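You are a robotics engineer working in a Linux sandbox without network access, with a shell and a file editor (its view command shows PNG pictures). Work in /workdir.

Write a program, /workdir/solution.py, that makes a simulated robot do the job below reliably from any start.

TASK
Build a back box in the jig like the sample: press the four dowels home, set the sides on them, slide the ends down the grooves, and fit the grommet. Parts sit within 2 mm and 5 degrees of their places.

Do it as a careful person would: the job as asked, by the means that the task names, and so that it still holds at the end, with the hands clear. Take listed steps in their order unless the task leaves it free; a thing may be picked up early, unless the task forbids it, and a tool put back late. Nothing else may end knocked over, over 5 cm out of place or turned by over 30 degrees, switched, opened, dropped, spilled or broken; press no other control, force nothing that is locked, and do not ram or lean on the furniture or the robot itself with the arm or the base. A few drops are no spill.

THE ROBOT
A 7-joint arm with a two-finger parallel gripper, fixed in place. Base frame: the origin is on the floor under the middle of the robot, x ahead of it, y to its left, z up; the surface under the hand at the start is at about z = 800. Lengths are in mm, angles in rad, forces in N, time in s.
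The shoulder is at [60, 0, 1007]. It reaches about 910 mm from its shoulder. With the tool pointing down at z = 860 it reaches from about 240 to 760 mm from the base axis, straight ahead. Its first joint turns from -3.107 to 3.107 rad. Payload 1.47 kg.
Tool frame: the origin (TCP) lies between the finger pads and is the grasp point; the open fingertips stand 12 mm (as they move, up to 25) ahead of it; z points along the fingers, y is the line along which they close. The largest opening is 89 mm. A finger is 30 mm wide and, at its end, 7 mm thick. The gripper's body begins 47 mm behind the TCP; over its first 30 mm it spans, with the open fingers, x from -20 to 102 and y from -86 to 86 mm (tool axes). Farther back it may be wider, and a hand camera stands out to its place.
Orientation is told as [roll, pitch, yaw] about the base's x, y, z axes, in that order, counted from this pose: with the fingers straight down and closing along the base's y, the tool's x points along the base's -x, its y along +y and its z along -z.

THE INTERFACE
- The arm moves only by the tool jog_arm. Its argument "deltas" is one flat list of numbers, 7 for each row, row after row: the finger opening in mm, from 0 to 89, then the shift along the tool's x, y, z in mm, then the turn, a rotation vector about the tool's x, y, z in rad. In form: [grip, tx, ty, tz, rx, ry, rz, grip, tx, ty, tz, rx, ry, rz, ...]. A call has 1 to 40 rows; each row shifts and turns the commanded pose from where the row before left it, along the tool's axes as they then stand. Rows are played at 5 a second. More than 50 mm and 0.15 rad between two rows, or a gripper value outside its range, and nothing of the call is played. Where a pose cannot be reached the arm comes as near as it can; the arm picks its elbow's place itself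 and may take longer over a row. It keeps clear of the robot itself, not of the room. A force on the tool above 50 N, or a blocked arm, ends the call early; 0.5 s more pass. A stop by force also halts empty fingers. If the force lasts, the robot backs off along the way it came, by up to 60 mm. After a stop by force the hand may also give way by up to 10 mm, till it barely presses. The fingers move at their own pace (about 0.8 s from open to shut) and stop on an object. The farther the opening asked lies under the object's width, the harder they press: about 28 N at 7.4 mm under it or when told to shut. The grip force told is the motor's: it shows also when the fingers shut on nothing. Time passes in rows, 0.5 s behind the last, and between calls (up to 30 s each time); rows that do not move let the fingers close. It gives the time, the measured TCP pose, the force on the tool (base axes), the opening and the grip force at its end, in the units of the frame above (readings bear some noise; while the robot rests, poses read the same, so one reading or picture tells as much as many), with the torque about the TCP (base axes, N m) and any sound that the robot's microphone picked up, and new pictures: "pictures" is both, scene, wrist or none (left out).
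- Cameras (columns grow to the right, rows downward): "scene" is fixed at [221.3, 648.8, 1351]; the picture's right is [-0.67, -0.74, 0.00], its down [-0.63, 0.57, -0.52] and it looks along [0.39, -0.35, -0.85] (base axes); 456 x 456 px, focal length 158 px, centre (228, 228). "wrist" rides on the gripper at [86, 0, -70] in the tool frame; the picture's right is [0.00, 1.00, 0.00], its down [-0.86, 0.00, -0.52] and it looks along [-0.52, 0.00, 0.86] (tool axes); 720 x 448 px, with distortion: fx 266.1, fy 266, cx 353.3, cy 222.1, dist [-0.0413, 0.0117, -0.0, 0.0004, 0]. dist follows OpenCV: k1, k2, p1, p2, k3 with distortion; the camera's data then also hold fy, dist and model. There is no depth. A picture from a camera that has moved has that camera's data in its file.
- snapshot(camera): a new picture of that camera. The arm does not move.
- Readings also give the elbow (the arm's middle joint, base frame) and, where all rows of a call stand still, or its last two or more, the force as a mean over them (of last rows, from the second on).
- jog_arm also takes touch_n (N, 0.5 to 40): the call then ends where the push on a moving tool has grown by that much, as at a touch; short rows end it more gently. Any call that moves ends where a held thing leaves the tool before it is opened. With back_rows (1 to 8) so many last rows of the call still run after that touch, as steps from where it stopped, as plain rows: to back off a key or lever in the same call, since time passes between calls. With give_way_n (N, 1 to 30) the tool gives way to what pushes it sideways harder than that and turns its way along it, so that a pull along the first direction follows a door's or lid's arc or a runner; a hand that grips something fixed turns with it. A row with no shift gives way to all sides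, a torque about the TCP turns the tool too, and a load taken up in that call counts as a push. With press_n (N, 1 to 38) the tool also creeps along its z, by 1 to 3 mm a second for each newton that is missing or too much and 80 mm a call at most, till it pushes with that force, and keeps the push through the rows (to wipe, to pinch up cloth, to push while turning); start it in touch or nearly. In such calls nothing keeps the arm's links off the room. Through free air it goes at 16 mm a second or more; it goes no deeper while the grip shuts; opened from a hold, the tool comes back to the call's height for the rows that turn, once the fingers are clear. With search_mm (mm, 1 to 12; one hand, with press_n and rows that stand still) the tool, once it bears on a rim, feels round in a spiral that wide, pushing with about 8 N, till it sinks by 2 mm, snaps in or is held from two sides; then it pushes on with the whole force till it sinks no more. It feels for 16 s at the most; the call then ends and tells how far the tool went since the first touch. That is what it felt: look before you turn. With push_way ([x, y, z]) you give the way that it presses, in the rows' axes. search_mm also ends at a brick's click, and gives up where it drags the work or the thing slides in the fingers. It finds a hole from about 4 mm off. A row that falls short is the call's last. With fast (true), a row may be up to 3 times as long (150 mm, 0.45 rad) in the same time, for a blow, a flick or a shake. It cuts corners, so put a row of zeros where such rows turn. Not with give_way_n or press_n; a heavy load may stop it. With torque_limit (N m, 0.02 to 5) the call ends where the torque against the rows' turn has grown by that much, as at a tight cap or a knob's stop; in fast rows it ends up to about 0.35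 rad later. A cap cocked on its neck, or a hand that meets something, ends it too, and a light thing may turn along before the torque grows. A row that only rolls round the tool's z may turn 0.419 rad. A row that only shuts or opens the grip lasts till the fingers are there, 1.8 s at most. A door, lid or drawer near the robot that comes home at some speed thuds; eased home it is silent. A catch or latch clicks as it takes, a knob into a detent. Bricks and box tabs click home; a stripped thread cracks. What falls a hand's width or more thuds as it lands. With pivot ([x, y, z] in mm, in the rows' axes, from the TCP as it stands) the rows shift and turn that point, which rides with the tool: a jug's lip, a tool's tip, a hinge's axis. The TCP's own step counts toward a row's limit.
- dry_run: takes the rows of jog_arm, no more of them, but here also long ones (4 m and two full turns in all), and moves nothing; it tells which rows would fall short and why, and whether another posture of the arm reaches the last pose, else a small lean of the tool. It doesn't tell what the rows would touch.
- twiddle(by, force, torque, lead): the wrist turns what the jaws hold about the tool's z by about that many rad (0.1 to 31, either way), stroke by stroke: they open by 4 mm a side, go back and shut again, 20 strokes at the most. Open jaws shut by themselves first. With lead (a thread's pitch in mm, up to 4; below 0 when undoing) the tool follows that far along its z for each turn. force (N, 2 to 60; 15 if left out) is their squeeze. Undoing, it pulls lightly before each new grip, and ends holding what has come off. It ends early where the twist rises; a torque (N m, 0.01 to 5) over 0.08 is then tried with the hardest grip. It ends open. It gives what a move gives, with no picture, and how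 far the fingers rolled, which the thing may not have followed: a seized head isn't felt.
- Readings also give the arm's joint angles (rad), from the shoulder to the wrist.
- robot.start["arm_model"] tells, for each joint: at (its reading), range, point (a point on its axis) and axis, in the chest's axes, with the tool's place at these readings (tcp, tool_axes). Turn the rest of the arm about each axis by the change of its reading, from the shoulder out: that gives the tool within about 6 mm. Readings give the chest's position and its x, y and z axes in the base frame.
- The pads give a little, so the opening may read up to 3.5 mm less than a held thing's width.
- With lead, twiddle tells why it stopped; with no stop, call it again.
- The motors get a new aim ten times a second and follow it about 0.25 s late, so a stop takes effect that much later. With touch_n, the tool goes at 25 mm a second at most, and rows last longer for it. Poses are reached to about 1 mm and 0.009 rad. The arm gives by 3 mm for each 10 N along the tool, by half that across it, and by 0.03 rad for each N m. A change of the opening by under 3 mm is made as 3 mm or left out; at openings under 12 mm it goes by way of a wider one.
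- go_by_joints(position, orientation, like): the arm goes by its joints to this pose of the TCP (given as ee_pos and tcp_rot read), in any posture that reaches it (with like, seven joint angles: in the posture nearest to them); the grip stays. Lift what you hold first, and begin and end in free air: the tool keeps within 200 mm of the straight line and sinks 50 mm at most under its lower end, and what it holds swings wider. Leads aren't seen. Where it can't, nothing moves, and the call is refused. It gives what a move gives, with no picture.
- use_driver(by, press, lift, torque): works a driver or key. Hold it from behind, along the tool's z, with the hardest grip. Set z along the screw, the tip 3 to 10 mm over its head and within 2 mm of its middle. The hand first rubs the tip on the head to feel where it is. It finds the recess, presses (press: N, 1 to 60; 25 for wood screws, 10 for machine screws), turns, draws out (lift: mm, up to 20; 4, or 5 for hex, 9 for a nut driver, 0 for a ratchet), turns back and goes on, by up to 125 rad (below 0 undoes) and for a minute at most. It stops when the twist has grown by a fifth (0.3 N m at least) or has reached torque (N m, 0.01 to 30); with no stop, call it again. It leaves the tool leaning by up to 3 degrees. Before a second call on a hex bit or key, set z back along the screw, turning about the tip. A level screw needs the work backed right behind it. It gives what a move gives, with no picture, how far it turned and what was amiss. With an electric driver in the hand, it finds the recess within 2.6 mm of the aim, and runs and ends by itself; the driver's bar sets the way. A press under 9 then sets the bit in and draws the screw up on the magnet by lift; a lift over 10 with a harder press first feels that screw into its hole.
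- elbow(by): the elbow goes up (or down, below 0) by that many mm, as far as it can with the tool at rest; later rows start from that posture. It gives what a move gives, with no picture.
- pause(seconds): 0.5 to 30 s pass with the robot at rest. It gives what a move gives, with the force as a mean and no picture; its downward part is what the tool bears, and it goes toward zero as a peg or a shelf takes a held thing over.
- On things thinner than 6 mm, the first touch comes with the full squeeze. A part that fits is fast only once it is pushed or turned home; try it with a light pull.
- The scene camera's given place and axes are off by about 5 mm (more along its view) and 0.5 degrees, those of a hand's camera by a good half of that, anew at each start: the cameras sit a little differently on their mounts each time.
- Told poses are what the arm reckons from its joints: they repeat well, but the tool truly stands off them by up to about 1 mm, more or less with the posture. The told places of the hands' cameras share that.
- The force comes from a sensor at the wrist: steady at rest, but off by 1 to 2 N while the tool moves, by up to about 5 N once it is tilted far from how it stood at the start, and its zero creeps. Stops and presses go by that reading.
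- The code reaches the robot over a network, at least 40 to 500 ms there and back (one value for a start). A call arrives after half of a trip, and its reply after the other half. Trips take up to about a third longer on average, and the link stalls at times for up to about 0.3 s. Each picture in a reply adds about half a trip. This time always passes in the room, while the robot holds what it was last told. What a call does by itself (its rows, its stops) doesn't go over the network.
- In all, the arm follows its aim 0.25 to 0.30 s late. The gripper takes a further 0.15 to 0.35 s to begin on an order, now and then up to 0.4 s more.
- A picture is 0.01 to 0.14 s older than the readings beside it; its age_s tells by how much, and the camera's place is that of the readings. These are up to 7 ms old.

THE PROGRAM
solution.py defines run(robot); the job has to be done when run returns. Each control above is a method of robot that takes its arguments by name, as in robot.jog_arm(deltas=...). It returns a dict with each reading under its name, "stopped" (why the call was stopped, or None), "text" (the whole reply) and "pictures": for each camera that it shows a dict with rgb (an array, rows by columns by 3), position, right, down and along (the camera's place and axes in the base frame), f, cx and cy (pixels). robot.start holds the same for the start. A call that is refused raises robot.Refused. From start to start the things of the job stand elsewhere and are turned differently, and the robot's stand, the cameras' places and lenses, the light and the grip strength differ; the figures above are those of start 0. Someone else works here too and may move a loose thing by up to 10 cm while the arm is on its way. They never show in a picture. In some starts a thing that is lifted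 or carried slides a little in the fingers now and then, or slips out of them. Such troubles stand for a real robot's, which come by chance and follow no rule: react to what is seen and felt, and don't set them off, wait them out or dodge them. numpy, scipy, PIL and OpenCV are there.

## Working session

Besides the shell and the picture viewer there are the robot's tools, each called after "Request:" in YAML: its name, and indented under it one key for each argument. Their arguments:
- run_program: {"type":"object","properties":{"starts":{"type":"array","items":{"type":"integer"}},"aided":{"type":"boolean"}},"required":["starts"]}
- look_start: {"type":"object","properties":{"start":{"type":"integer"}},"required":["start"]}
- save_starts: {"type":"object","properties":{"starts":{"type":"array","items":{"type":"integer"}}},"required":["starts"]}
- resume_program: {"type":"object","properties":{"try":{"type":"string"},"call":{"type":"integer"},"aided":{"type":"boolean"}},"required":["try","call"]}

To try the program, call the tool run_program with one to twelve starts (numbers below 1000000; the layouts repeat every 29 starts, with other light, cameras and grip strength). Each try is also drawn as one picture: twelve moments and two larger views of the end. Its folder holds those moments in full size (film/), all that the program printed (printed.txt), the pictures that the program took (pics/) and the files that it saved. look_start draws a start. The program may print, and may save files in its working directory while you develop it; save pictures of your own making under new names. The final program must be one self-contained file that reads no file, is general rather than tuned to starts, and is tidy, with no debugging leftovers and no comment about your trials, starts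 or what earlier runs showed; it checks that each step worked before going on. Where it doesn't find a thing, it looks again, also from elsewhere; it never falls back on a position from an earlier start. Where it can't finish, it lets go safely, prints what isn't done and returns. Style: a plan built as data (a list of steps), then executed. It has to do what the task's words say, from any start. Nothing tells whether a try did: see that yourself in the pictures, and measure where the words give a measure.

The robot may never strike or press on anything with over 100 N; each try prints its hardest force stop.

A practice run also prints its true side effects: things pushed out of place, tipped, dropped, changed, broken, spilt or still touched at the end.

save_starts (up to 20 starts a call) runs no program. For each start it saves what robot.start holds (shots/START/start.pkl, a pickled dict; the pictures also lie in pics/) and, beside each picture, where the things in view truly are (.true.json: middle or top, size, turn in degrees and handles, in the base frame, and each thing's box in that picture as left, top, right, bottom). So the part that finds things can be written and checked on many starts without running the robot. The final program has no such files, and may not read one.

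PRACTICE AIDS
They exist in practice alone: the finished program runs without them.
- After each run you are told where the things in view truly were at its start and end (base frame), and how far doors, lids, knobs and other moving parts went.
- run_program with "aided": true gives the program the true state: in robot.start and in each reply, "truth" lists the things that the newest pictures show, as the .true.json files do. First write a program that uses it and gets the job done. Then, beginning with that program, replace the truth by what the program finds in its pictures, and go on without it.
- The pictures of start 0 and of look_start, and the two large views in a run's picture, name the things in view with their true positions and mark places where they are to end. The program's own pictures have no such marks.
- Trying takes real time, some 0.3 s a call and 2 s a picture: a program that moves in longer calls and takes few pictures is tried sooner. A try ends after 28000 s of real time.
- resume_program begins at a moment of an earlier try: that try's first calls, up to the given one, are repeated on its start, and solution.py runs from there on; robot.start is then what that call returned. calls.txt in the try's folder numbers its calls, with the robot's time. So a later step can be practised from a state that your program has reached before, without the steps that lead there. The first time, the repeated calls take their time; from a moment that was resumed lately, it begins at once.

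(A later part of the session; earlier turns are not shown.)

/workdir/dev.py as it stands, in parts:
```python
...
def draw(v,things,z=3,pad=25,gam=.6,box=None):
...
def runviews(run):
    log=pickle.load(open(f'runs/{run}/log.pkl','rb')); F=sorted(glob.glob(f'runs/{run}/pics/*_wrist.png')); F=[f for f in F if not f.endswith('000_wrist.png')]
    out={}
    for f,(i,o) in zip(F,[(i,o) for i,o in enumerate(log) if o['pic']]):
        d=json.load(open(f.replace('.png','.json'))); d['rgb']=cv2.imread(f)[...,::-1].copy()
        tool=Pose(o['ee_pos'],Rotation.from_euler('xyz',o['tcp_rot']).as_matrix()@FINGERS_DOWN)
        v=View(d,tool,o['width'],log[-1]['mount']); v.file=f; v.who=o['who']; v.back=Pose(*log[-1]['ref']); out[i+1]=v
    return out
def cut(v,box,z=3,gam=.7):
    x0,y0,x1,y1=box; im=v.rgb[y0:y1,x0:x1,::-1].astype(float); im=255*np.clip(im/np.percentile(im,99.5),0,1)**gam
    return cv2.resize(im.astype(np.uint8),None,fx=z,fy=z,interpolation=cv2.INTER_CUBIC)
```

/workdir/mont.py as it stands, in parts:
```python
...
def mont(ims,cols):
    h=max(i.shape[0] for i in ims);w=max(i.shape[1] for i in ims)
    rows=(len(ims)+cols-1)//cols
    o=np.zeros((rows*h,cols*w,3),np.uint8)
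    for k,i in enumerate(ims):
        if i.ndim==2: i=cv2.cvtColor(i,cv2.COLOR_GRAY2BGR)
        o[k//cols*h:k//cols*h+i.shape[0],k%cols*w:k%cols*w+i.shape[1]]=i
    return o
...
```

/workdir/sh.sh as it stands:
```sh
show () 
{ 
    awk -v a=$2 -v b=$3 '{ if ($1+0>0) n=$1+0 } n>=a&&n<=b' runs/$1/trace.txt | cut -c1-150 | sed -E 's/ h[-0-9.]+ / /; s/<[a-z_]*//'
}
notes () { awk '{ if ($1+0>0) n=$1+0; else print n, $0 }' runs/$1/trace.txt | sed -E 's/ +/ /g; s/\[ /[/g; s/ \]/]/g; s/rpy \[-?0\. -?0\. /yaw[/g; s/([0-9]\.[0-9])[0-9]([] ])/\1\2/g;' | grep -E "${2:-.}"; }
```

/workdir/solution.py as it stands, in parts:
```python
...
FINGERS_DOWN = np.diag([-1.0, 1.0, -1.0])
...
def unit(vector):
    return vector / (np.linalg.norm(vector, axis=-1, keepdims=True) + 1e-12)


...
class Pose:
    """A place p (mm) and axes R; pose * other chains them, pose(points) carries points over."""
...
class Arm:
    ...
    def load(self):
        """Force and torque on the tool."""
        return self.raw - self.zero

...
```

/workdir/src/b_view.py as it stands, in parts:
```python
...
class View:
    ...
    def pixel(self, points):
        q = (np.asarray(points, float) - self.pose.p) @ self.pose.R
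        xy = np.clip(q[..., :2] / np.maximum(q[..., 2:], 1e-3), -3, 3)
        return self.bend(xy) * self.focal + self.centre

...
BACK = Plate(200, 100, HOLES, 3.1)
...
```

```bash
cd /workdir && python3 - <<'E'
import pickle,numpy as np,glob,re
from solution import *
def measure(pose,sh):
    hand = pose(0, 0, -247); inward = sh - hand
    wrist = hand + 76 * unit(inward - (inward @ pose.R[:, 2]) * pose.R[:, 2]); return np.linalg.norm(wrist-sh)
def pr(L,i):
    o=L[i]; P=Pose(o['ee_pos'],Rotation.from_euler('xyz',o['tcp_rot']).as_matrix()@FINGERS_DOWN)
    print(i+1,o['who'],o['joint angles'],P.p.round(),P.R[:,2].round(2),round(measure(P,np.array([60,0,1007]))),[l[50:230] for l in o['text'].split('\n') if 'reach' in l])
L=pickle.load(open('runs/016_start3/log.pkl','rb'))
for i in range(182,187): pr(L,i)
for run in ('016_start1','015_start5'):
    L=pickle.load(open(f'runs/{run}/log.pkl','rb')); last=9
    for i,o in enumerate(L):
        if abs(o['joint angles'][2]-last)>0.45: pr(L,i); last=o['joint angles'][2]
E
. ./sh.sh; notes 016_start1 'STEP|TROUBLE|FOUND|grip|spot' | uniq -f1 | sed -n 6,26p
```

```text
183 rise<press_home [0.77, 1.408, 0.03, 0.045, -0.033, 1.534, 0.082] [594. 515. 888.] [ 0.11  0.1  -0.99] 639 []
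184 travel<go [1.101, 1.405, -0.019, 0.059, -0.003, 1.475, 1.463] [406. 670. 891.] [ 0.11  0.17 -0.98] 639 []
185 settle<pick [1.1, 1.443, -0.019, 0.024, -0.003, 1.471, 1.461] [407. 669. 878.] [ 0.11  0.17 -0.98] 637 []
186 rise<pick [1.098, 1.538, -0.021, -0.045, -0.003, 1.447, 1.463] [407. 670. 842.] [ 0.11  0.17 -0.98] 633 []
187 pick<fit_part [1.098, 1.538, -0.019, -0.045, -0.003, 1.447, 1.463] [407. 670. 842.] [ 0.11  0.17 -0.98] 633 []
1 travel<look_at [0.925, 0.168, 0.063, 1.84, -0.012, 0.934, 0.007] [374. 473. 986.] [ 0.11  0.17 -0.98] 489 []
32 travel<go [0.529, 0.215, 0.609, 1.958, -0.148, 1.011, 1.11] [292. 454. 921.] [ 0.  0. -1.] 463 []
35 travel<go [-0.752, -0.195, 1.71, 2.295, 0.26, 0.833, 0.853] [305. 364. 872.] [ 0. -0. -1.] 380 []
36 travel<go [-1.241, -0.379, 2.368, 1.998, 0.337, 0.89, -1.279] [255. 479. 861.] [ 0.  0. -1.] 451 []
1 travel<look_at [2.217, -0.293, -1.986, 1.574, -0.33, 1.154, 0.206] [ 648.   36. 1102.] [ 0.3   0.02 -0.95] 539 []
3 travel<look_at [1.742, 0.398, -1.34, 1.562, 0.476, 1.203, -0.291] [ 525.  360. 1102.] [ 0.23  0.18 -0.96] 540 []
6 travel<go [1.429, 0.738, -0.691, 1.36, 0.475, 1.21, -1.625] [424. 519. 894.] [ 0. -0. -1.] 573 []
7 travel<go [1.653, 0.979, -1.168, 1.318, 0.887, 1.395, 1.332] [423. 520. 894.] [-0. -0. -1.] 575 []
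21 travel<go [1.239, 1.107, -0.586, 0.703, 0.52, 1.391, 0.11] [430. 613. 874.] [ 0.03  0.03 -1.  ] 640 []
145 travel<go [0.984, 1.033, -0.119, 0.672, 0.099, 1.44, -1.419] [475. 569. 897.] [ 0. -0. -1.] 643 []
20 STEP persist dowel 1
20 grip [0. 0. 2.] rpy [180. 0. 0.] 0.02
27 TROUBLE stopped in row 8: the held thing left the tool; the commanded pose is now the measured one
38 FOUND dowel 1 [-122.6 -73.8 -11.6] rpy [0.6 84.6 72.9] 0.6 true [-0. -0. -1.] yaw -17 tilt 90
38 grip [1.5 -0. -7.] rpy [-180. -90. 0.] 1.16
39 grip [1.5 -0. -7.] rpy [-180. -90. 0.] 1.08
44 spot [-100. -115. -16.] yaw[60.] 1.2 [np.float64(2.3), np.float64(-0.9), np.float64(-0.8)]
50 grip [-12.0 0. -2.4] rpy [180. 25.2 180.] 0.0
51 grip [-12.0 0. -2.4] rpy [-180. 25.2 -180.] 0.0
67 FOUND dowel 1 [-99.3 -114.3 -3.4] rpy [-0.4 -0.0 90.] 0.8 true [-0. -0. 1.] yaw 64 tilt 180
67 grip [0. 0. 2.] rpy [180. 0. 0.] 0.02
101 STEP persist dowel 2
101 grip [0. 0. 2.] rpy [180. 0. 0.] 0.0
108 TROUBLE stopped in row 20: the held thing left the tool; the commanded pose is now the measured one
116 FOUND dowel 2 [52.0 2.5 3.] rpy [0.5 90. 62.2] 0.6 true [-1. 0. 1.] yaw -29 tilt 90
116 grip [1.5 0. -0.] rpy [-180. -90. 0.] 0.14
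117 grip [1.5 0. 0.] rpy [-180. -90. 0.] 0.14
122 spot [-100. -115. -16.] yaw[60.] 1.3 [np.float64(2.3), np.float64(-0.9), np.float64(-0.8)]
128 grip [-12.0 0. -2.4] rpy [180. 25.2 180.] 0.0
129 grip [-12.0 0. -2.4] rpy [-180. 25.2 -180.] 0.0
145 FOUND dowel 2 [-98.6 -113.9 -2.9] rpy [-0.3 0.2 90.] 0.8 true [-0. 0. 1.] yaw 119 tilt 180
```

```bash
cd /workdir && grep -H calib runs/01[56]_*/trace.txt | sed -E 's/runs\///; s/\/trace.txt: +calib//; s/ +/ /g'; cat > t11.py <<'E'
from dev import *
V=runviews('016_start3'); print(list(V)[:8])
ims=[draw(V[k],[(BACK,V[k].back)],z=2) for k in list(V)[1:5]]
cv2.imwrite('v/a.png',mont(ims,2))
E
cat mont.py; python3 t11.py
```

```text
015_start0 [407.13 484.07 -0.73 -0.47 -1.21 -1.92 -0. -0. -0.01] 4 rms 0.48
015_start16 [576.91 439.31 -0.86 2.16 -0.79 -3.36 0. 0. 0.01] 4 rms 0.48
015_start18 [526.25 371.52 -0.89 -2.15 -3.64 3.14 -0. 0. -0.01] 4 rms 0.42
015_start21 [424.43 582.69 -0.74 -1.42 -0.71 1.16 0. 0.01 0. ] 4 rms 0.44
015_start22 [505.22 536.71 -0.85 1.93 0.76 -2.52 0. 0. -0. ] 4 rms 0.46
015_start28 [478.21 488.99 -0.87 1.63 -2.22 4.89 -0. 0. 0. ] 4 rms 0.39
015_start3 [562.07 489.27 -0.88 0.75 -2.04 2.35 0. -0.01 0.01] 4 rms 0.43
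015_start5 [442.52 538.06 -0.81 -0.91 -4.2 5.41 0. 0. -0. ] 4 rms 0.36
015_start6 [484.41 567.66 -0.83 -1.93 -0.45 0.9 -0. 0. -0. ] 4 rms 0.46
015_start7 [451.43 507.87 -0.91 0.48 -2.37 4.3 -0. -0.01 0.01] 4 rms 0.46
015_start8 [537.11 460.37 -0.78 3.15 -2.13 2.11 -0. -0. 0. ] 4 rms 0.44
016_start0 [407.17 484.11 -0.73 -0.18 -1.37 -2.02 -0. -0. -0.01] 4 rms 0.49
016_start1 [380.15 481.84 -0.67 -0.33 -1.58 2.68 0. -0. 0.01] 4 rms 0.41
016_start10 [357.73 509.86 -0.66 -1.68 -0.17 -1.69 -0. 0. -0. ] 4 rms 0.42
016_start11 [478.97 445.61 -0.76 -2.9 -3.56 -0.7 -0. 0. -0.01] 4 rms 0.42
016_start16 [576.82 439.4 -0.85 1.84 -0.85 -3.39 0. 0. 0. ] 4 rms 0.48
016_start20 [410.17 439.81 -0.84 -0.94 1.64 5.97 0. 0.01 -0. ] 4 rms 0.45
016_start21 [424.35 582.72 -0.74 -1.36 -0.84 1.32 0. 0.01 -0. ] 4 rms 0.46
016_start22 [505.13 536.71 -0.85 1.97 0.53 -2.65 -0. 0. -0. ] 4 rms 0.46
016_start27 [558.95 431.5 -0.85 -0.09 -1.43 2.03 -0. -0.01 0. ] 4 rms 0.41
016_start28 [478.18 489.06 -0.87 1.58 -2.39 4.9 -0. 0. 0. ] 4 rms 0.4
016_start3 [562.07 489.19 -0.88 0.9 -1.93 2.25 0. -0.01 0.02] 4 rms 0.44
016_start6 [484.42 567.63 -0.83 -1.76 -0.39 0.87 -0. 0. -0. ] 4 rms 0.47
import sys,cv2,numpy as np
def mont(ims,cols):
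    h=max(i.shape[0] for i in ims);w=max(i.shape[1] for i in ims)
    rows=(len(ims)+cols-1)//cols
    o=np.zeros((rows*h,cols*w,3),np.uint8)
    for k,i in enumerate(ims):
        if i.ndim==2: i=cv2.cvtColor(i,cv2.COLOR_GRAY2BGR)
        o[k//cols*h:k//cols*h+i.shape[0],k%cols*w:k%cols*w+i.shape[1]]=i
    return o
if __name__=='__main__':
    out=sys.argv[1];cols=int(sys.argv[2])
    ims=[]
    for f in sys.argv[3:]:
        i=cv2.imread(f);cv2.putText(i,f[-40:],(3,14),0,0.45,(0,255,255),1);ims.append(i)
    cv2.imwrite(out,mont(ims,cols))
[1, 2, 3, 4, 5, 6, 8, 9]
```

View /workdir/v/a.png

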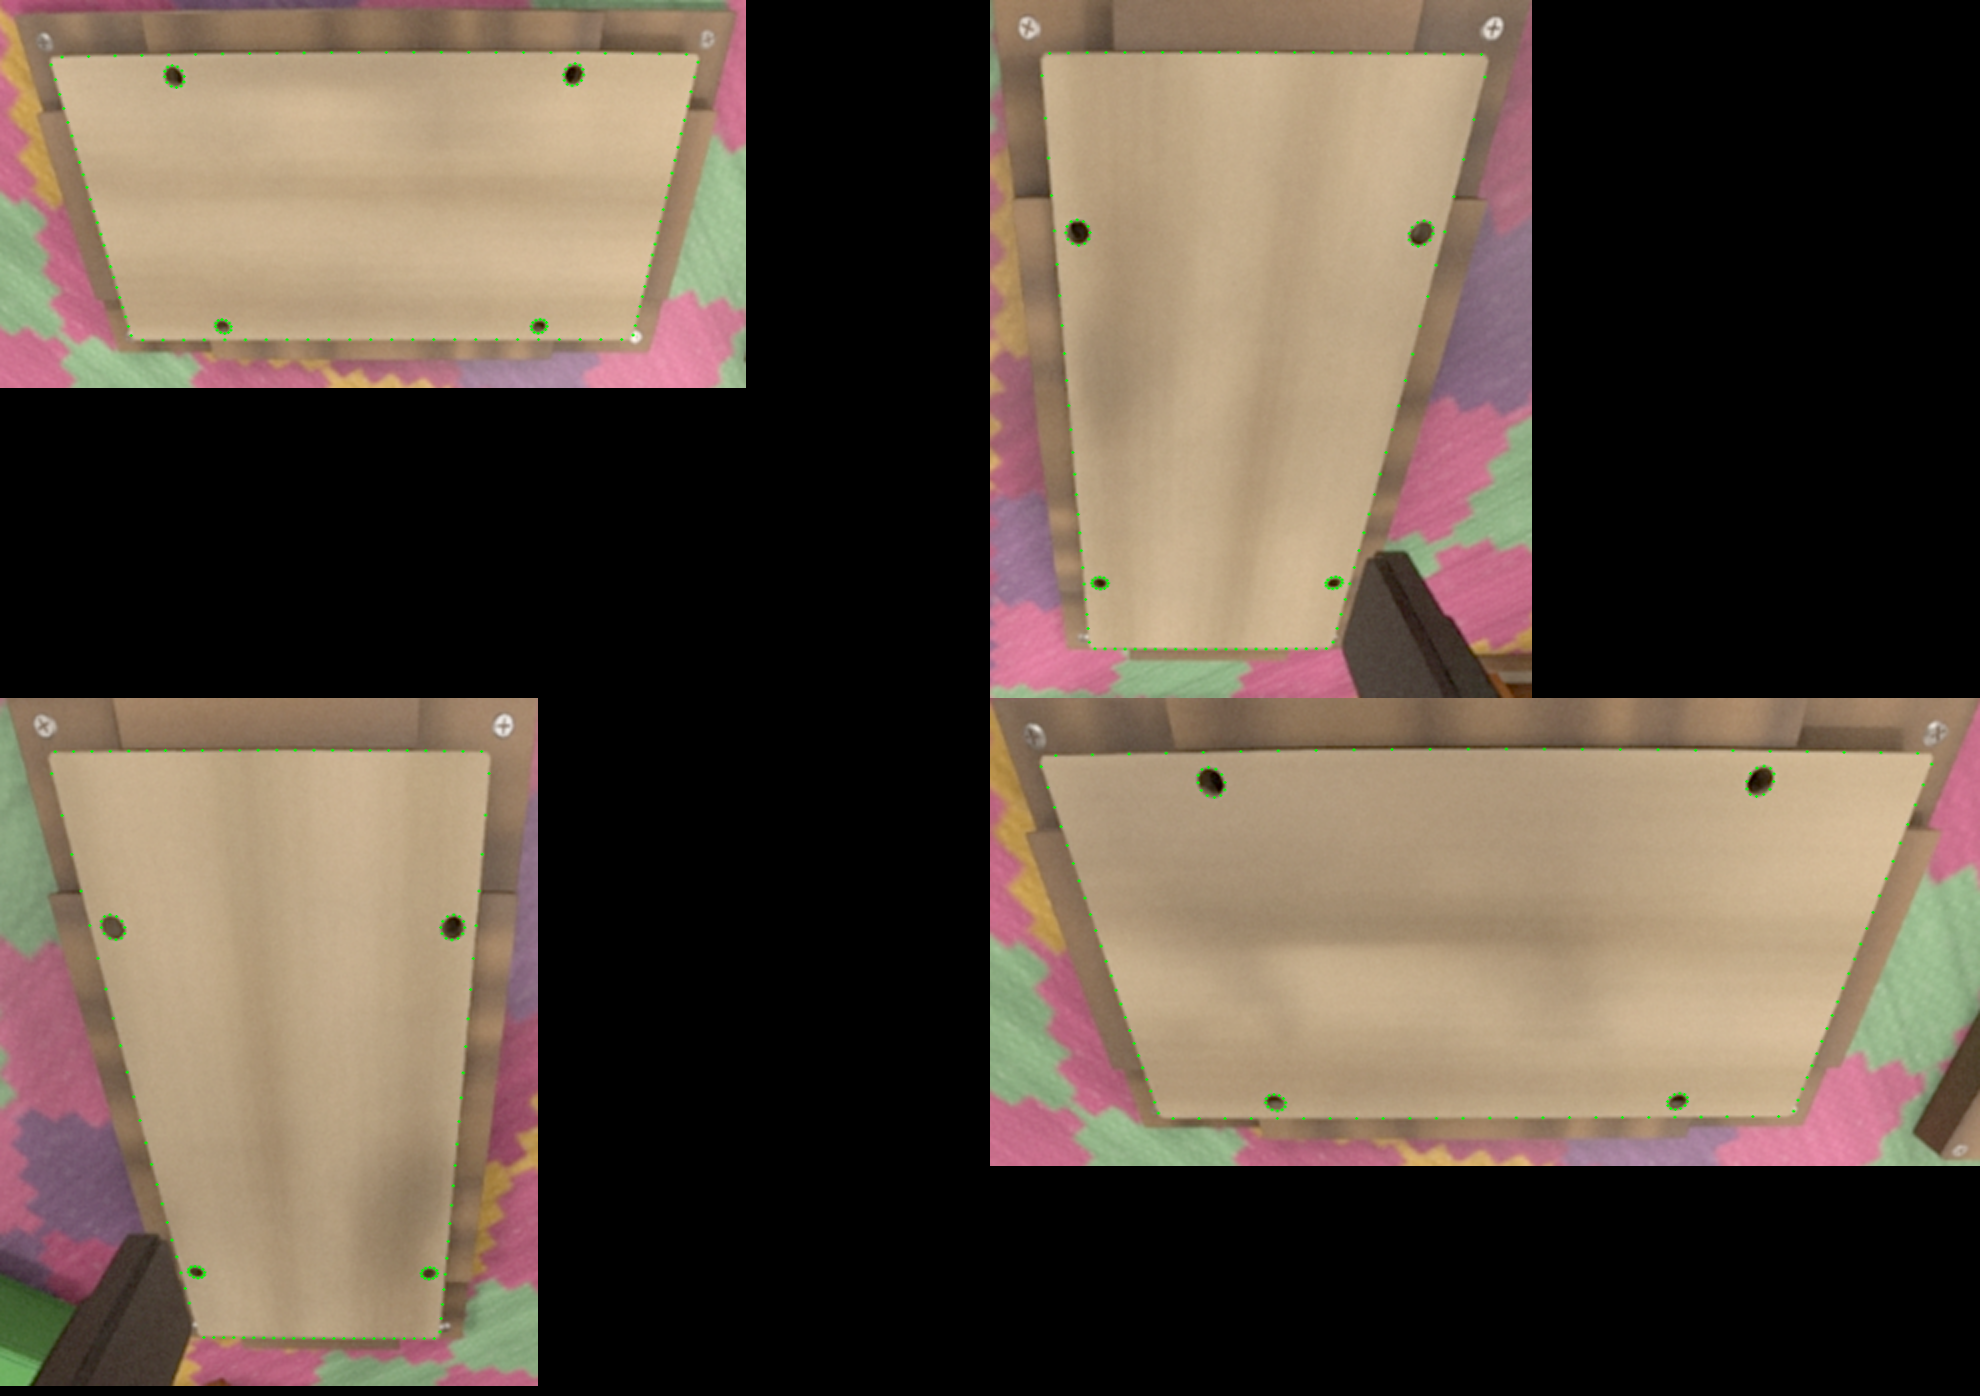

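```bash
cd /workdir && . ./sh.sh; notes 016_start6 'match' | awk '$1>=78 && $1<=90' | awk '$(NF-1)>0.45' | head -24; cat > t11.py <<'E'
from dev import *
V=runviews('016_start6'); ims=[]
for k in (78,79,80,81,82,83,84,85):
    v=V[k]; c=v.pixel(v.back(-62,44,10)).astype(int)
    ims.append(cut(v,(max(c[0]-35,0),max(c[1]-35,0),c[0]+35,c[1]+35),z=3,gam=1.5))
V=runviews('016_start22')
for k in (119,120,121,122,123,124,125,138):
    v=V[k]; c=v.pixel(v.back(62,44,10)).astype(int)
    ims.append(cut(v,(max(c[0]-35,0),max(c[1]-35,0),c[0]+35,c[1]+35),z=3,gam=1.5))
cv2.imwrite('v/a.png',mont(ims,4))
E
python3 t11.py
```

```text
80 match dowel 1 [-63.7 46.6 11.9] rpy [0.8 -6.9 90.0] 0.6 1.0
80 match dowel 1 [-63.8 46.7 9.1] rpy [1.5 -6.3 89.9] 0.6 1.0
80 match dowel 1 [-99.0 164.3 2.6] rpy [11.9 -10.5 143.] 0.5 0.0
80 match dowel 1 [-99.0 164.2 2.7] rpy [11.0 11.6 55.8] 0.5 0.0
80 match dowel 1 [-104.0 -40.0 5.1] rpy [-3.3 8.7 129.6] 0.5 0.47
80 match dowel 1 [71.6 53.6 -6.6] rpy [1.7 0.2 178.1] 0.5 0.37
80 match dowel 1 [-84.0 55.2 6.7] rpy [5.8 6.8 -168.1] 0.5 0.98
80 match dowel 1 [46.8 60.0 -8.4] rpy [-172.3 67.7 -0.7] 0.8 0.0
80 match dowel 1 [-163.8 -6.5 -16.3] rpy [33.8 89.5 122.1] 0.6 0.0
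80 match dowel 1 [-177.3 27.7 -3.8] rpy [-3.0 63.8 -170.7] 0.7 0.0
80 match dowel 1 [-145.9 -4.4 1.6] rpy [7.5 78.9 90.6] 0.5 0.01
80 match dowel 1 [-102.9 48.2 0.8] rpy [-3.0 78.6 84.7] 0.6 0.89
86 match dowel 1 [-62.9 46.6 10.2] rpy [-2.6 -7.4 90.1] 0.5 1.0Traceback (most recent call last):
  File "/workdir/t11.py", line 9, in <module>
    ims.append(cut(v,(max(c[0]-35,0),max(c[1]-35,0),c[0]+35,c[1]+35),z=3,gam=1.5))
               ~~~^^^^^^^^^^^^^^^^^^^^^^^^^^^^^^^^^^^^^^^^^^^^^^^^^^^^^^^^^^^^^^^
  File "/workdir/dev.py", line 32, in cut
    x0,y0,x1,y1=box; im=v.rgb[y0:y1,x0:x1,::-1].astype(float); im=255*np.clip(im/np.percentile(im,99.5),0,1)**gam
                                                                                 ~~~~~~~~~~~~~^^^^^^^^^
    return _quantile_unchecked(
        a, q, axis, out, overwrite_input, method, keepdims, weights)
    return _ureduce(a,
                    func=_quantile_ureduce_func,
    ...<5 lines>...
                    overwrite_input=overwrite_input,
                    method=method)
    r = func(a, **kwargs)
    result = _quantile(arr,
                       quantiles=q,
    ...<2 lines>...
                       out=out,
                       weights=wgt)
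    slices_having_nans = np.isnan(arr[-1, ...])
                                  ~~~^^^^^^^^^
IndexError: index -1 is out of bounds for axis 0 with size 0
```

View /workdir/v/a.png

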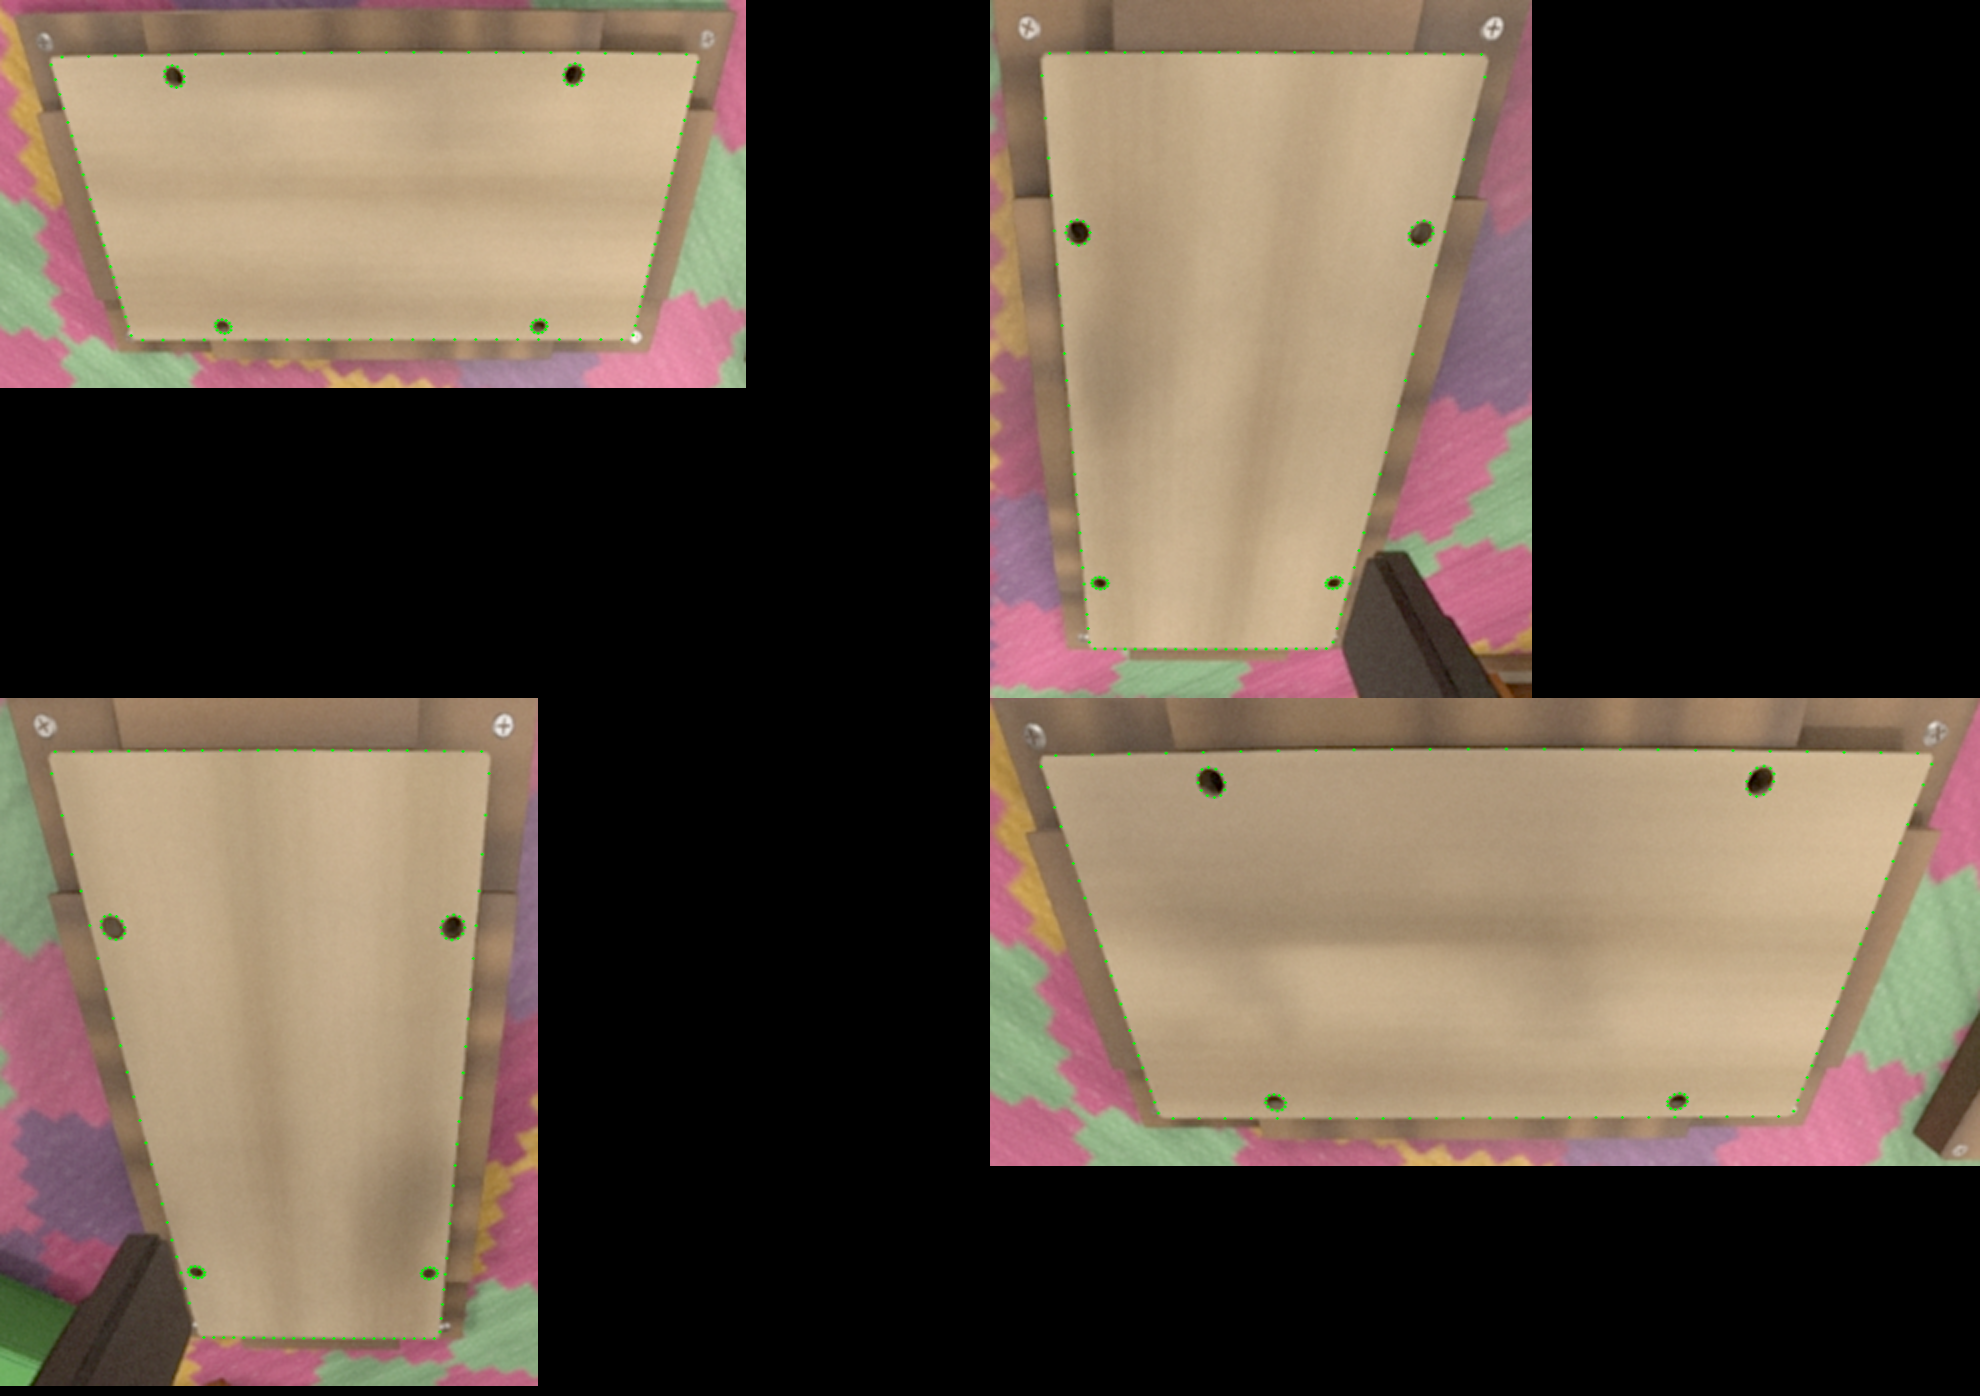

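```bash
cd /workdir && rm v/a.png; cat >> dev.py <<'E'
def crop(v,p,r=30,z=3,gam=1.2):
    c=np.clip(v.pixel(p).astype(int),r,[720-r,448-r]); return cut(v,(c[0]-r,c[1]-r,c[0]+r,c[1]+r),z=z,gam=gam)
E
cat > t11.py <<'E'
from dev import *
V=runviews('016_start6'); ims=[crop(V[k],V[k].back(-62,44,10)) for k in (78,79,80,84,85,86)]
V=runviews('016_start22'); ims+=[crop(V[k],V[k].back(62,44,10)) for k in (119,120,121,122,123,124)]
cv2.imwrite('v/a.png',mont(ims,6))
E
python3 t11.py
```

```text
(no output)
```

View /workdir/v/a.png

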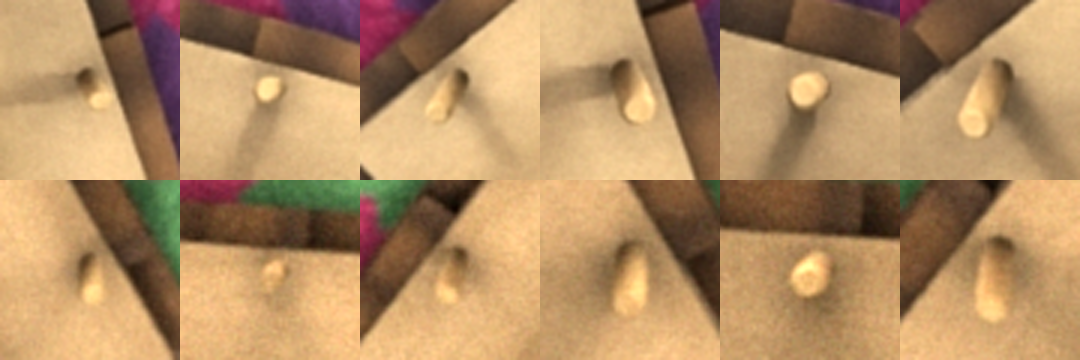

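```bash
cd /workdir && . ./sh.sh; notes 016_start22 'STEP|TROUBLE|FOUND|proud|spot' | awk '/dowel 4/{f=1} f' | cut -c1-110 | head -20; notes 016_start16 'STEP persist grom|TROUBLE|FOUND|match grommet' | tail -n 24 | awk '/match/ && $(NF-1)<0.5 {next} {print}'; notes 016_start27 'TROUBLE|FOUND|spot' | cut -c1-110; grep -h final runs/016_*/trace.txt | sed -E 's/ +/ /g' | awk '{print $NF}' | tr '\n' ' '; n=$(grep -n 'at 50 N' runs/016_start28/trace.txt | cut -d: -f2 | cut -d' ' -f1); show 016_start28 $((n-9)) $((n+4))
```

```text
209 STEP persist dowel 4
217 TROUBLE stopped in row 9: the held thing left the tool; the commanded pose is now the measured one
225 FOUND dowel 4 [61.5 43.4 8.3] rpy [-1.3 -1.3 90.0] 0.8 true [1. -0. 2.] yaw -0 tilt 4
244 proud 7.34
254 proud -0.96
255 STEP persist grommet
255 STEP persist far side
273 proud 0.9
280 STEP persist near side
287 TROUBLE stopped in row 14: the held thing left the tool; the commanded pose is now the measured one
295 FOUND near side [-209.1 -40.9 5.] yaw[56.7] 0.7 true [0. 0. 1.] yaw 57 tilt 0
313 proud 0.14
319 STEP persist plain end
336 proud 0.78
342 STEP persist notched end
360 proud -0.06
366 STEP persist grommet
383 proud 0.04
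390 STEP inspect
17 match grommet [282.5 -87.5 -2.5] yaw[88.6] 0.7 0.97
20 match grommet [282.7 -88.3 -2.5] yaw[87.7] 0.8 1.0
20 FOUND grommet [282.7 -88.3 -2.5] yaw[87.7] 0.8 true [1. -0. 0.] yaw 178 tilt 0
136 STEP persist grommet
225 STEP persist grommet
226 TROUBLE the grommet is not where it was
231 match grommet [292.8 -146.8 -2.5] yaw[88.2] 0.8 1.0
234 match grommet [292.9 -147.0 -2.5] yaw[88.5] 0.8 1.0
234 FOUND grommet [292.9 -147.0 -2.5] yaw[88.5] 0.8 true [-0. -0. 0.] yaw 178 tilt 0
235 match grommet [292.9 -147.2 -2.5] yaw[88.3] 0.9 1.0
238 match grommet [293.0 -147.2 -2.5] yaw[88.2] 0.9 0.99
258 match grommet [88.3 -0.6 29.3] rpy [-0.7 -0.0 89.4] 0.7 0.92
14 FOUND far side [-173.8 -15.2 5.] yaw[100.7] 0.9 true [1. 0. 1.] yaw 101 tilt 0
17 FOUND near side [-306.2 -70.5 5.] yaw[-127.1] 0.7 true [1. -0. 1.] yaw -126 tilt 0
20 FOUND grommet [89.4 126.2 -2.5] yaw[132.6] 0.8 true [1. -1. 0.] yaw -137 tilt 0
150 spot [120. -115. -16.] yaw[-105.] 0.0 [np.float64(-0.0)]
182 TROUBLE stopped in row 5: the held thing left the tool; the commanded pose is now the measured one
190 FOUND near side [-305.4 -69.3 5.] yaw[-127.4] 0.7 true [1. 0. 1.] yaw -127 tilt 0
233 TROUBLE stopped in row 12: the held thing left the tool; the commanded pose is now the measured one
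241 FOUND plain end [142.2 -18.5 5.] yaw[89.9] 0.8 true [0. -1. 1.] yaw -0 tilt 0
248 TROUBLE stopped in row 7: the held thing left the tool; the commanded pose is now the measured one
256 FOUND plain end [142.1 -21.3 5.] yaw[88.2] 0.8 true [1. -1. 1.] yaw -1 tilt 0
0.95 0.54 0.95 0.92 0.78 0.99 0.54 0.93 0.88 0.79 0.86 0.52 0.91 0.89 0.73 0.93 0.52 0.9 0.93 0.74 1.0 0.54 0.91 0.87 0.74 0.67 0.87 0.96 0.88 0.73 0.75 0.79 0.88 0.89 0.68 0.8 0.49 0.93 0.87 0.73 0.68 0.53 0.95 0.9 0.76 0.94 0.55 0.93 0.92 0.73 0.23 0.53 0.94 0.94 0.83 100 travel [-62.0 -44.4 60.3] a[-0.1 0.4 0.1] z[0.1 -0.2] F[0.2 0.1 0.3] T[-0.02 0.03 0.00] w 0.0   
101 rise [-62.2 -44.0 50.3] a[0.2 -0.2 0.0] z[0.2 -0.2] F[-0.3 -0.1 0.7] T[0.02 -0.06 0.00] w 0.0 STOP 10: F changed by as much as wa
    proud 7.26
102 bear [-62.7 -45.1 49.9] a[1.0 -0.3 -3.8] z[-0.0 0.2] F[-0.2 -0.2 4.4] T[0.00 -0.03 0.00] w 0.0   
103 bear [-62.6 -43.9 48.9] a[1.6 -1.7 -7.0] z[-0.2 0.0] F[-0.6 -0.5 8.7] T[0.02 -0.03 -0.01] w 0.0   
104 bear [-61.7 -44.1 48.0] a[1.2 -3.1 -10.3] z[0.1 -0.4] F[-0.1 0.3 12.0] T[0.01 -0.03 -0.01] w 0.0   
105 bear [-62.6 -43.9 47.4] a[1.9 -4.3 -13.8] z[0.4 0.1] F[-0.4 0.6 16.6] T[0.04 -0.02 -0.01] w 0.0   
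106 bear [-61.4 -43.8 46.1] a[1.4 -5.5 -16.5] z[-0.2 0.1] F[0.3 0.7 19.9] T[0.05 -0.05 -0.01] w 0.0   
107 bear [-62.1 -43.8 45.6] a[2.0 -6.6 -20.0] z[0.0 0.2] F[-0.0 1.0 23.1] T[0.05 -0.02 -0.01] w 0.0   
108 bear [-62.0 -43.6 45.2] a[2.4 -7.8 -23.4] z[0.1 -0.1] F[0.0 0.5 28.6] T[0.03 -0.06 -0.01] w 0.0   
109 bear [-61.8 -45.9 41.4] a[0.0 0.0 0.0] z[0.1 -0.3] F[-0.1 0.3 33.1] T[-0.02 -0.06 -0.01] w 0.0 STOP 3: F passed its limit at 50 N (the
110 press_home [-61.9 -45.1 41.5] a[0.1 -0.7 -0.1] z[0.1 -0.3] F[-0.4 -0.6 2.7] T[-0.00 -0.05 -0.01] w 0.0   
111 rise [-61.9 -45.3 50.8] a[0.0 -0.6 1.5] z[0.1 -0.3] F[-0.1 -0.2 0.1] T[0.05 -0.04 -0.02] w 0.0   
112 settle [-61.8 -44.0 50.8] a[-0.2 -0.4 1.5] z[0.1 -0.3] F[-0.1 -0.1 0.1] T[0.03 -0.04 -0.01] w 0.0   
113 rise [-61.9 -43.8 41.7] a[-0.1 -0.6 0.0] z[0.1 -0.3] F[-0.1 -0.5 0.6] T[0.02 -0.01 0.00] w 0.0 STOP 8: F changed by as much as wa
    proud -1.34
```

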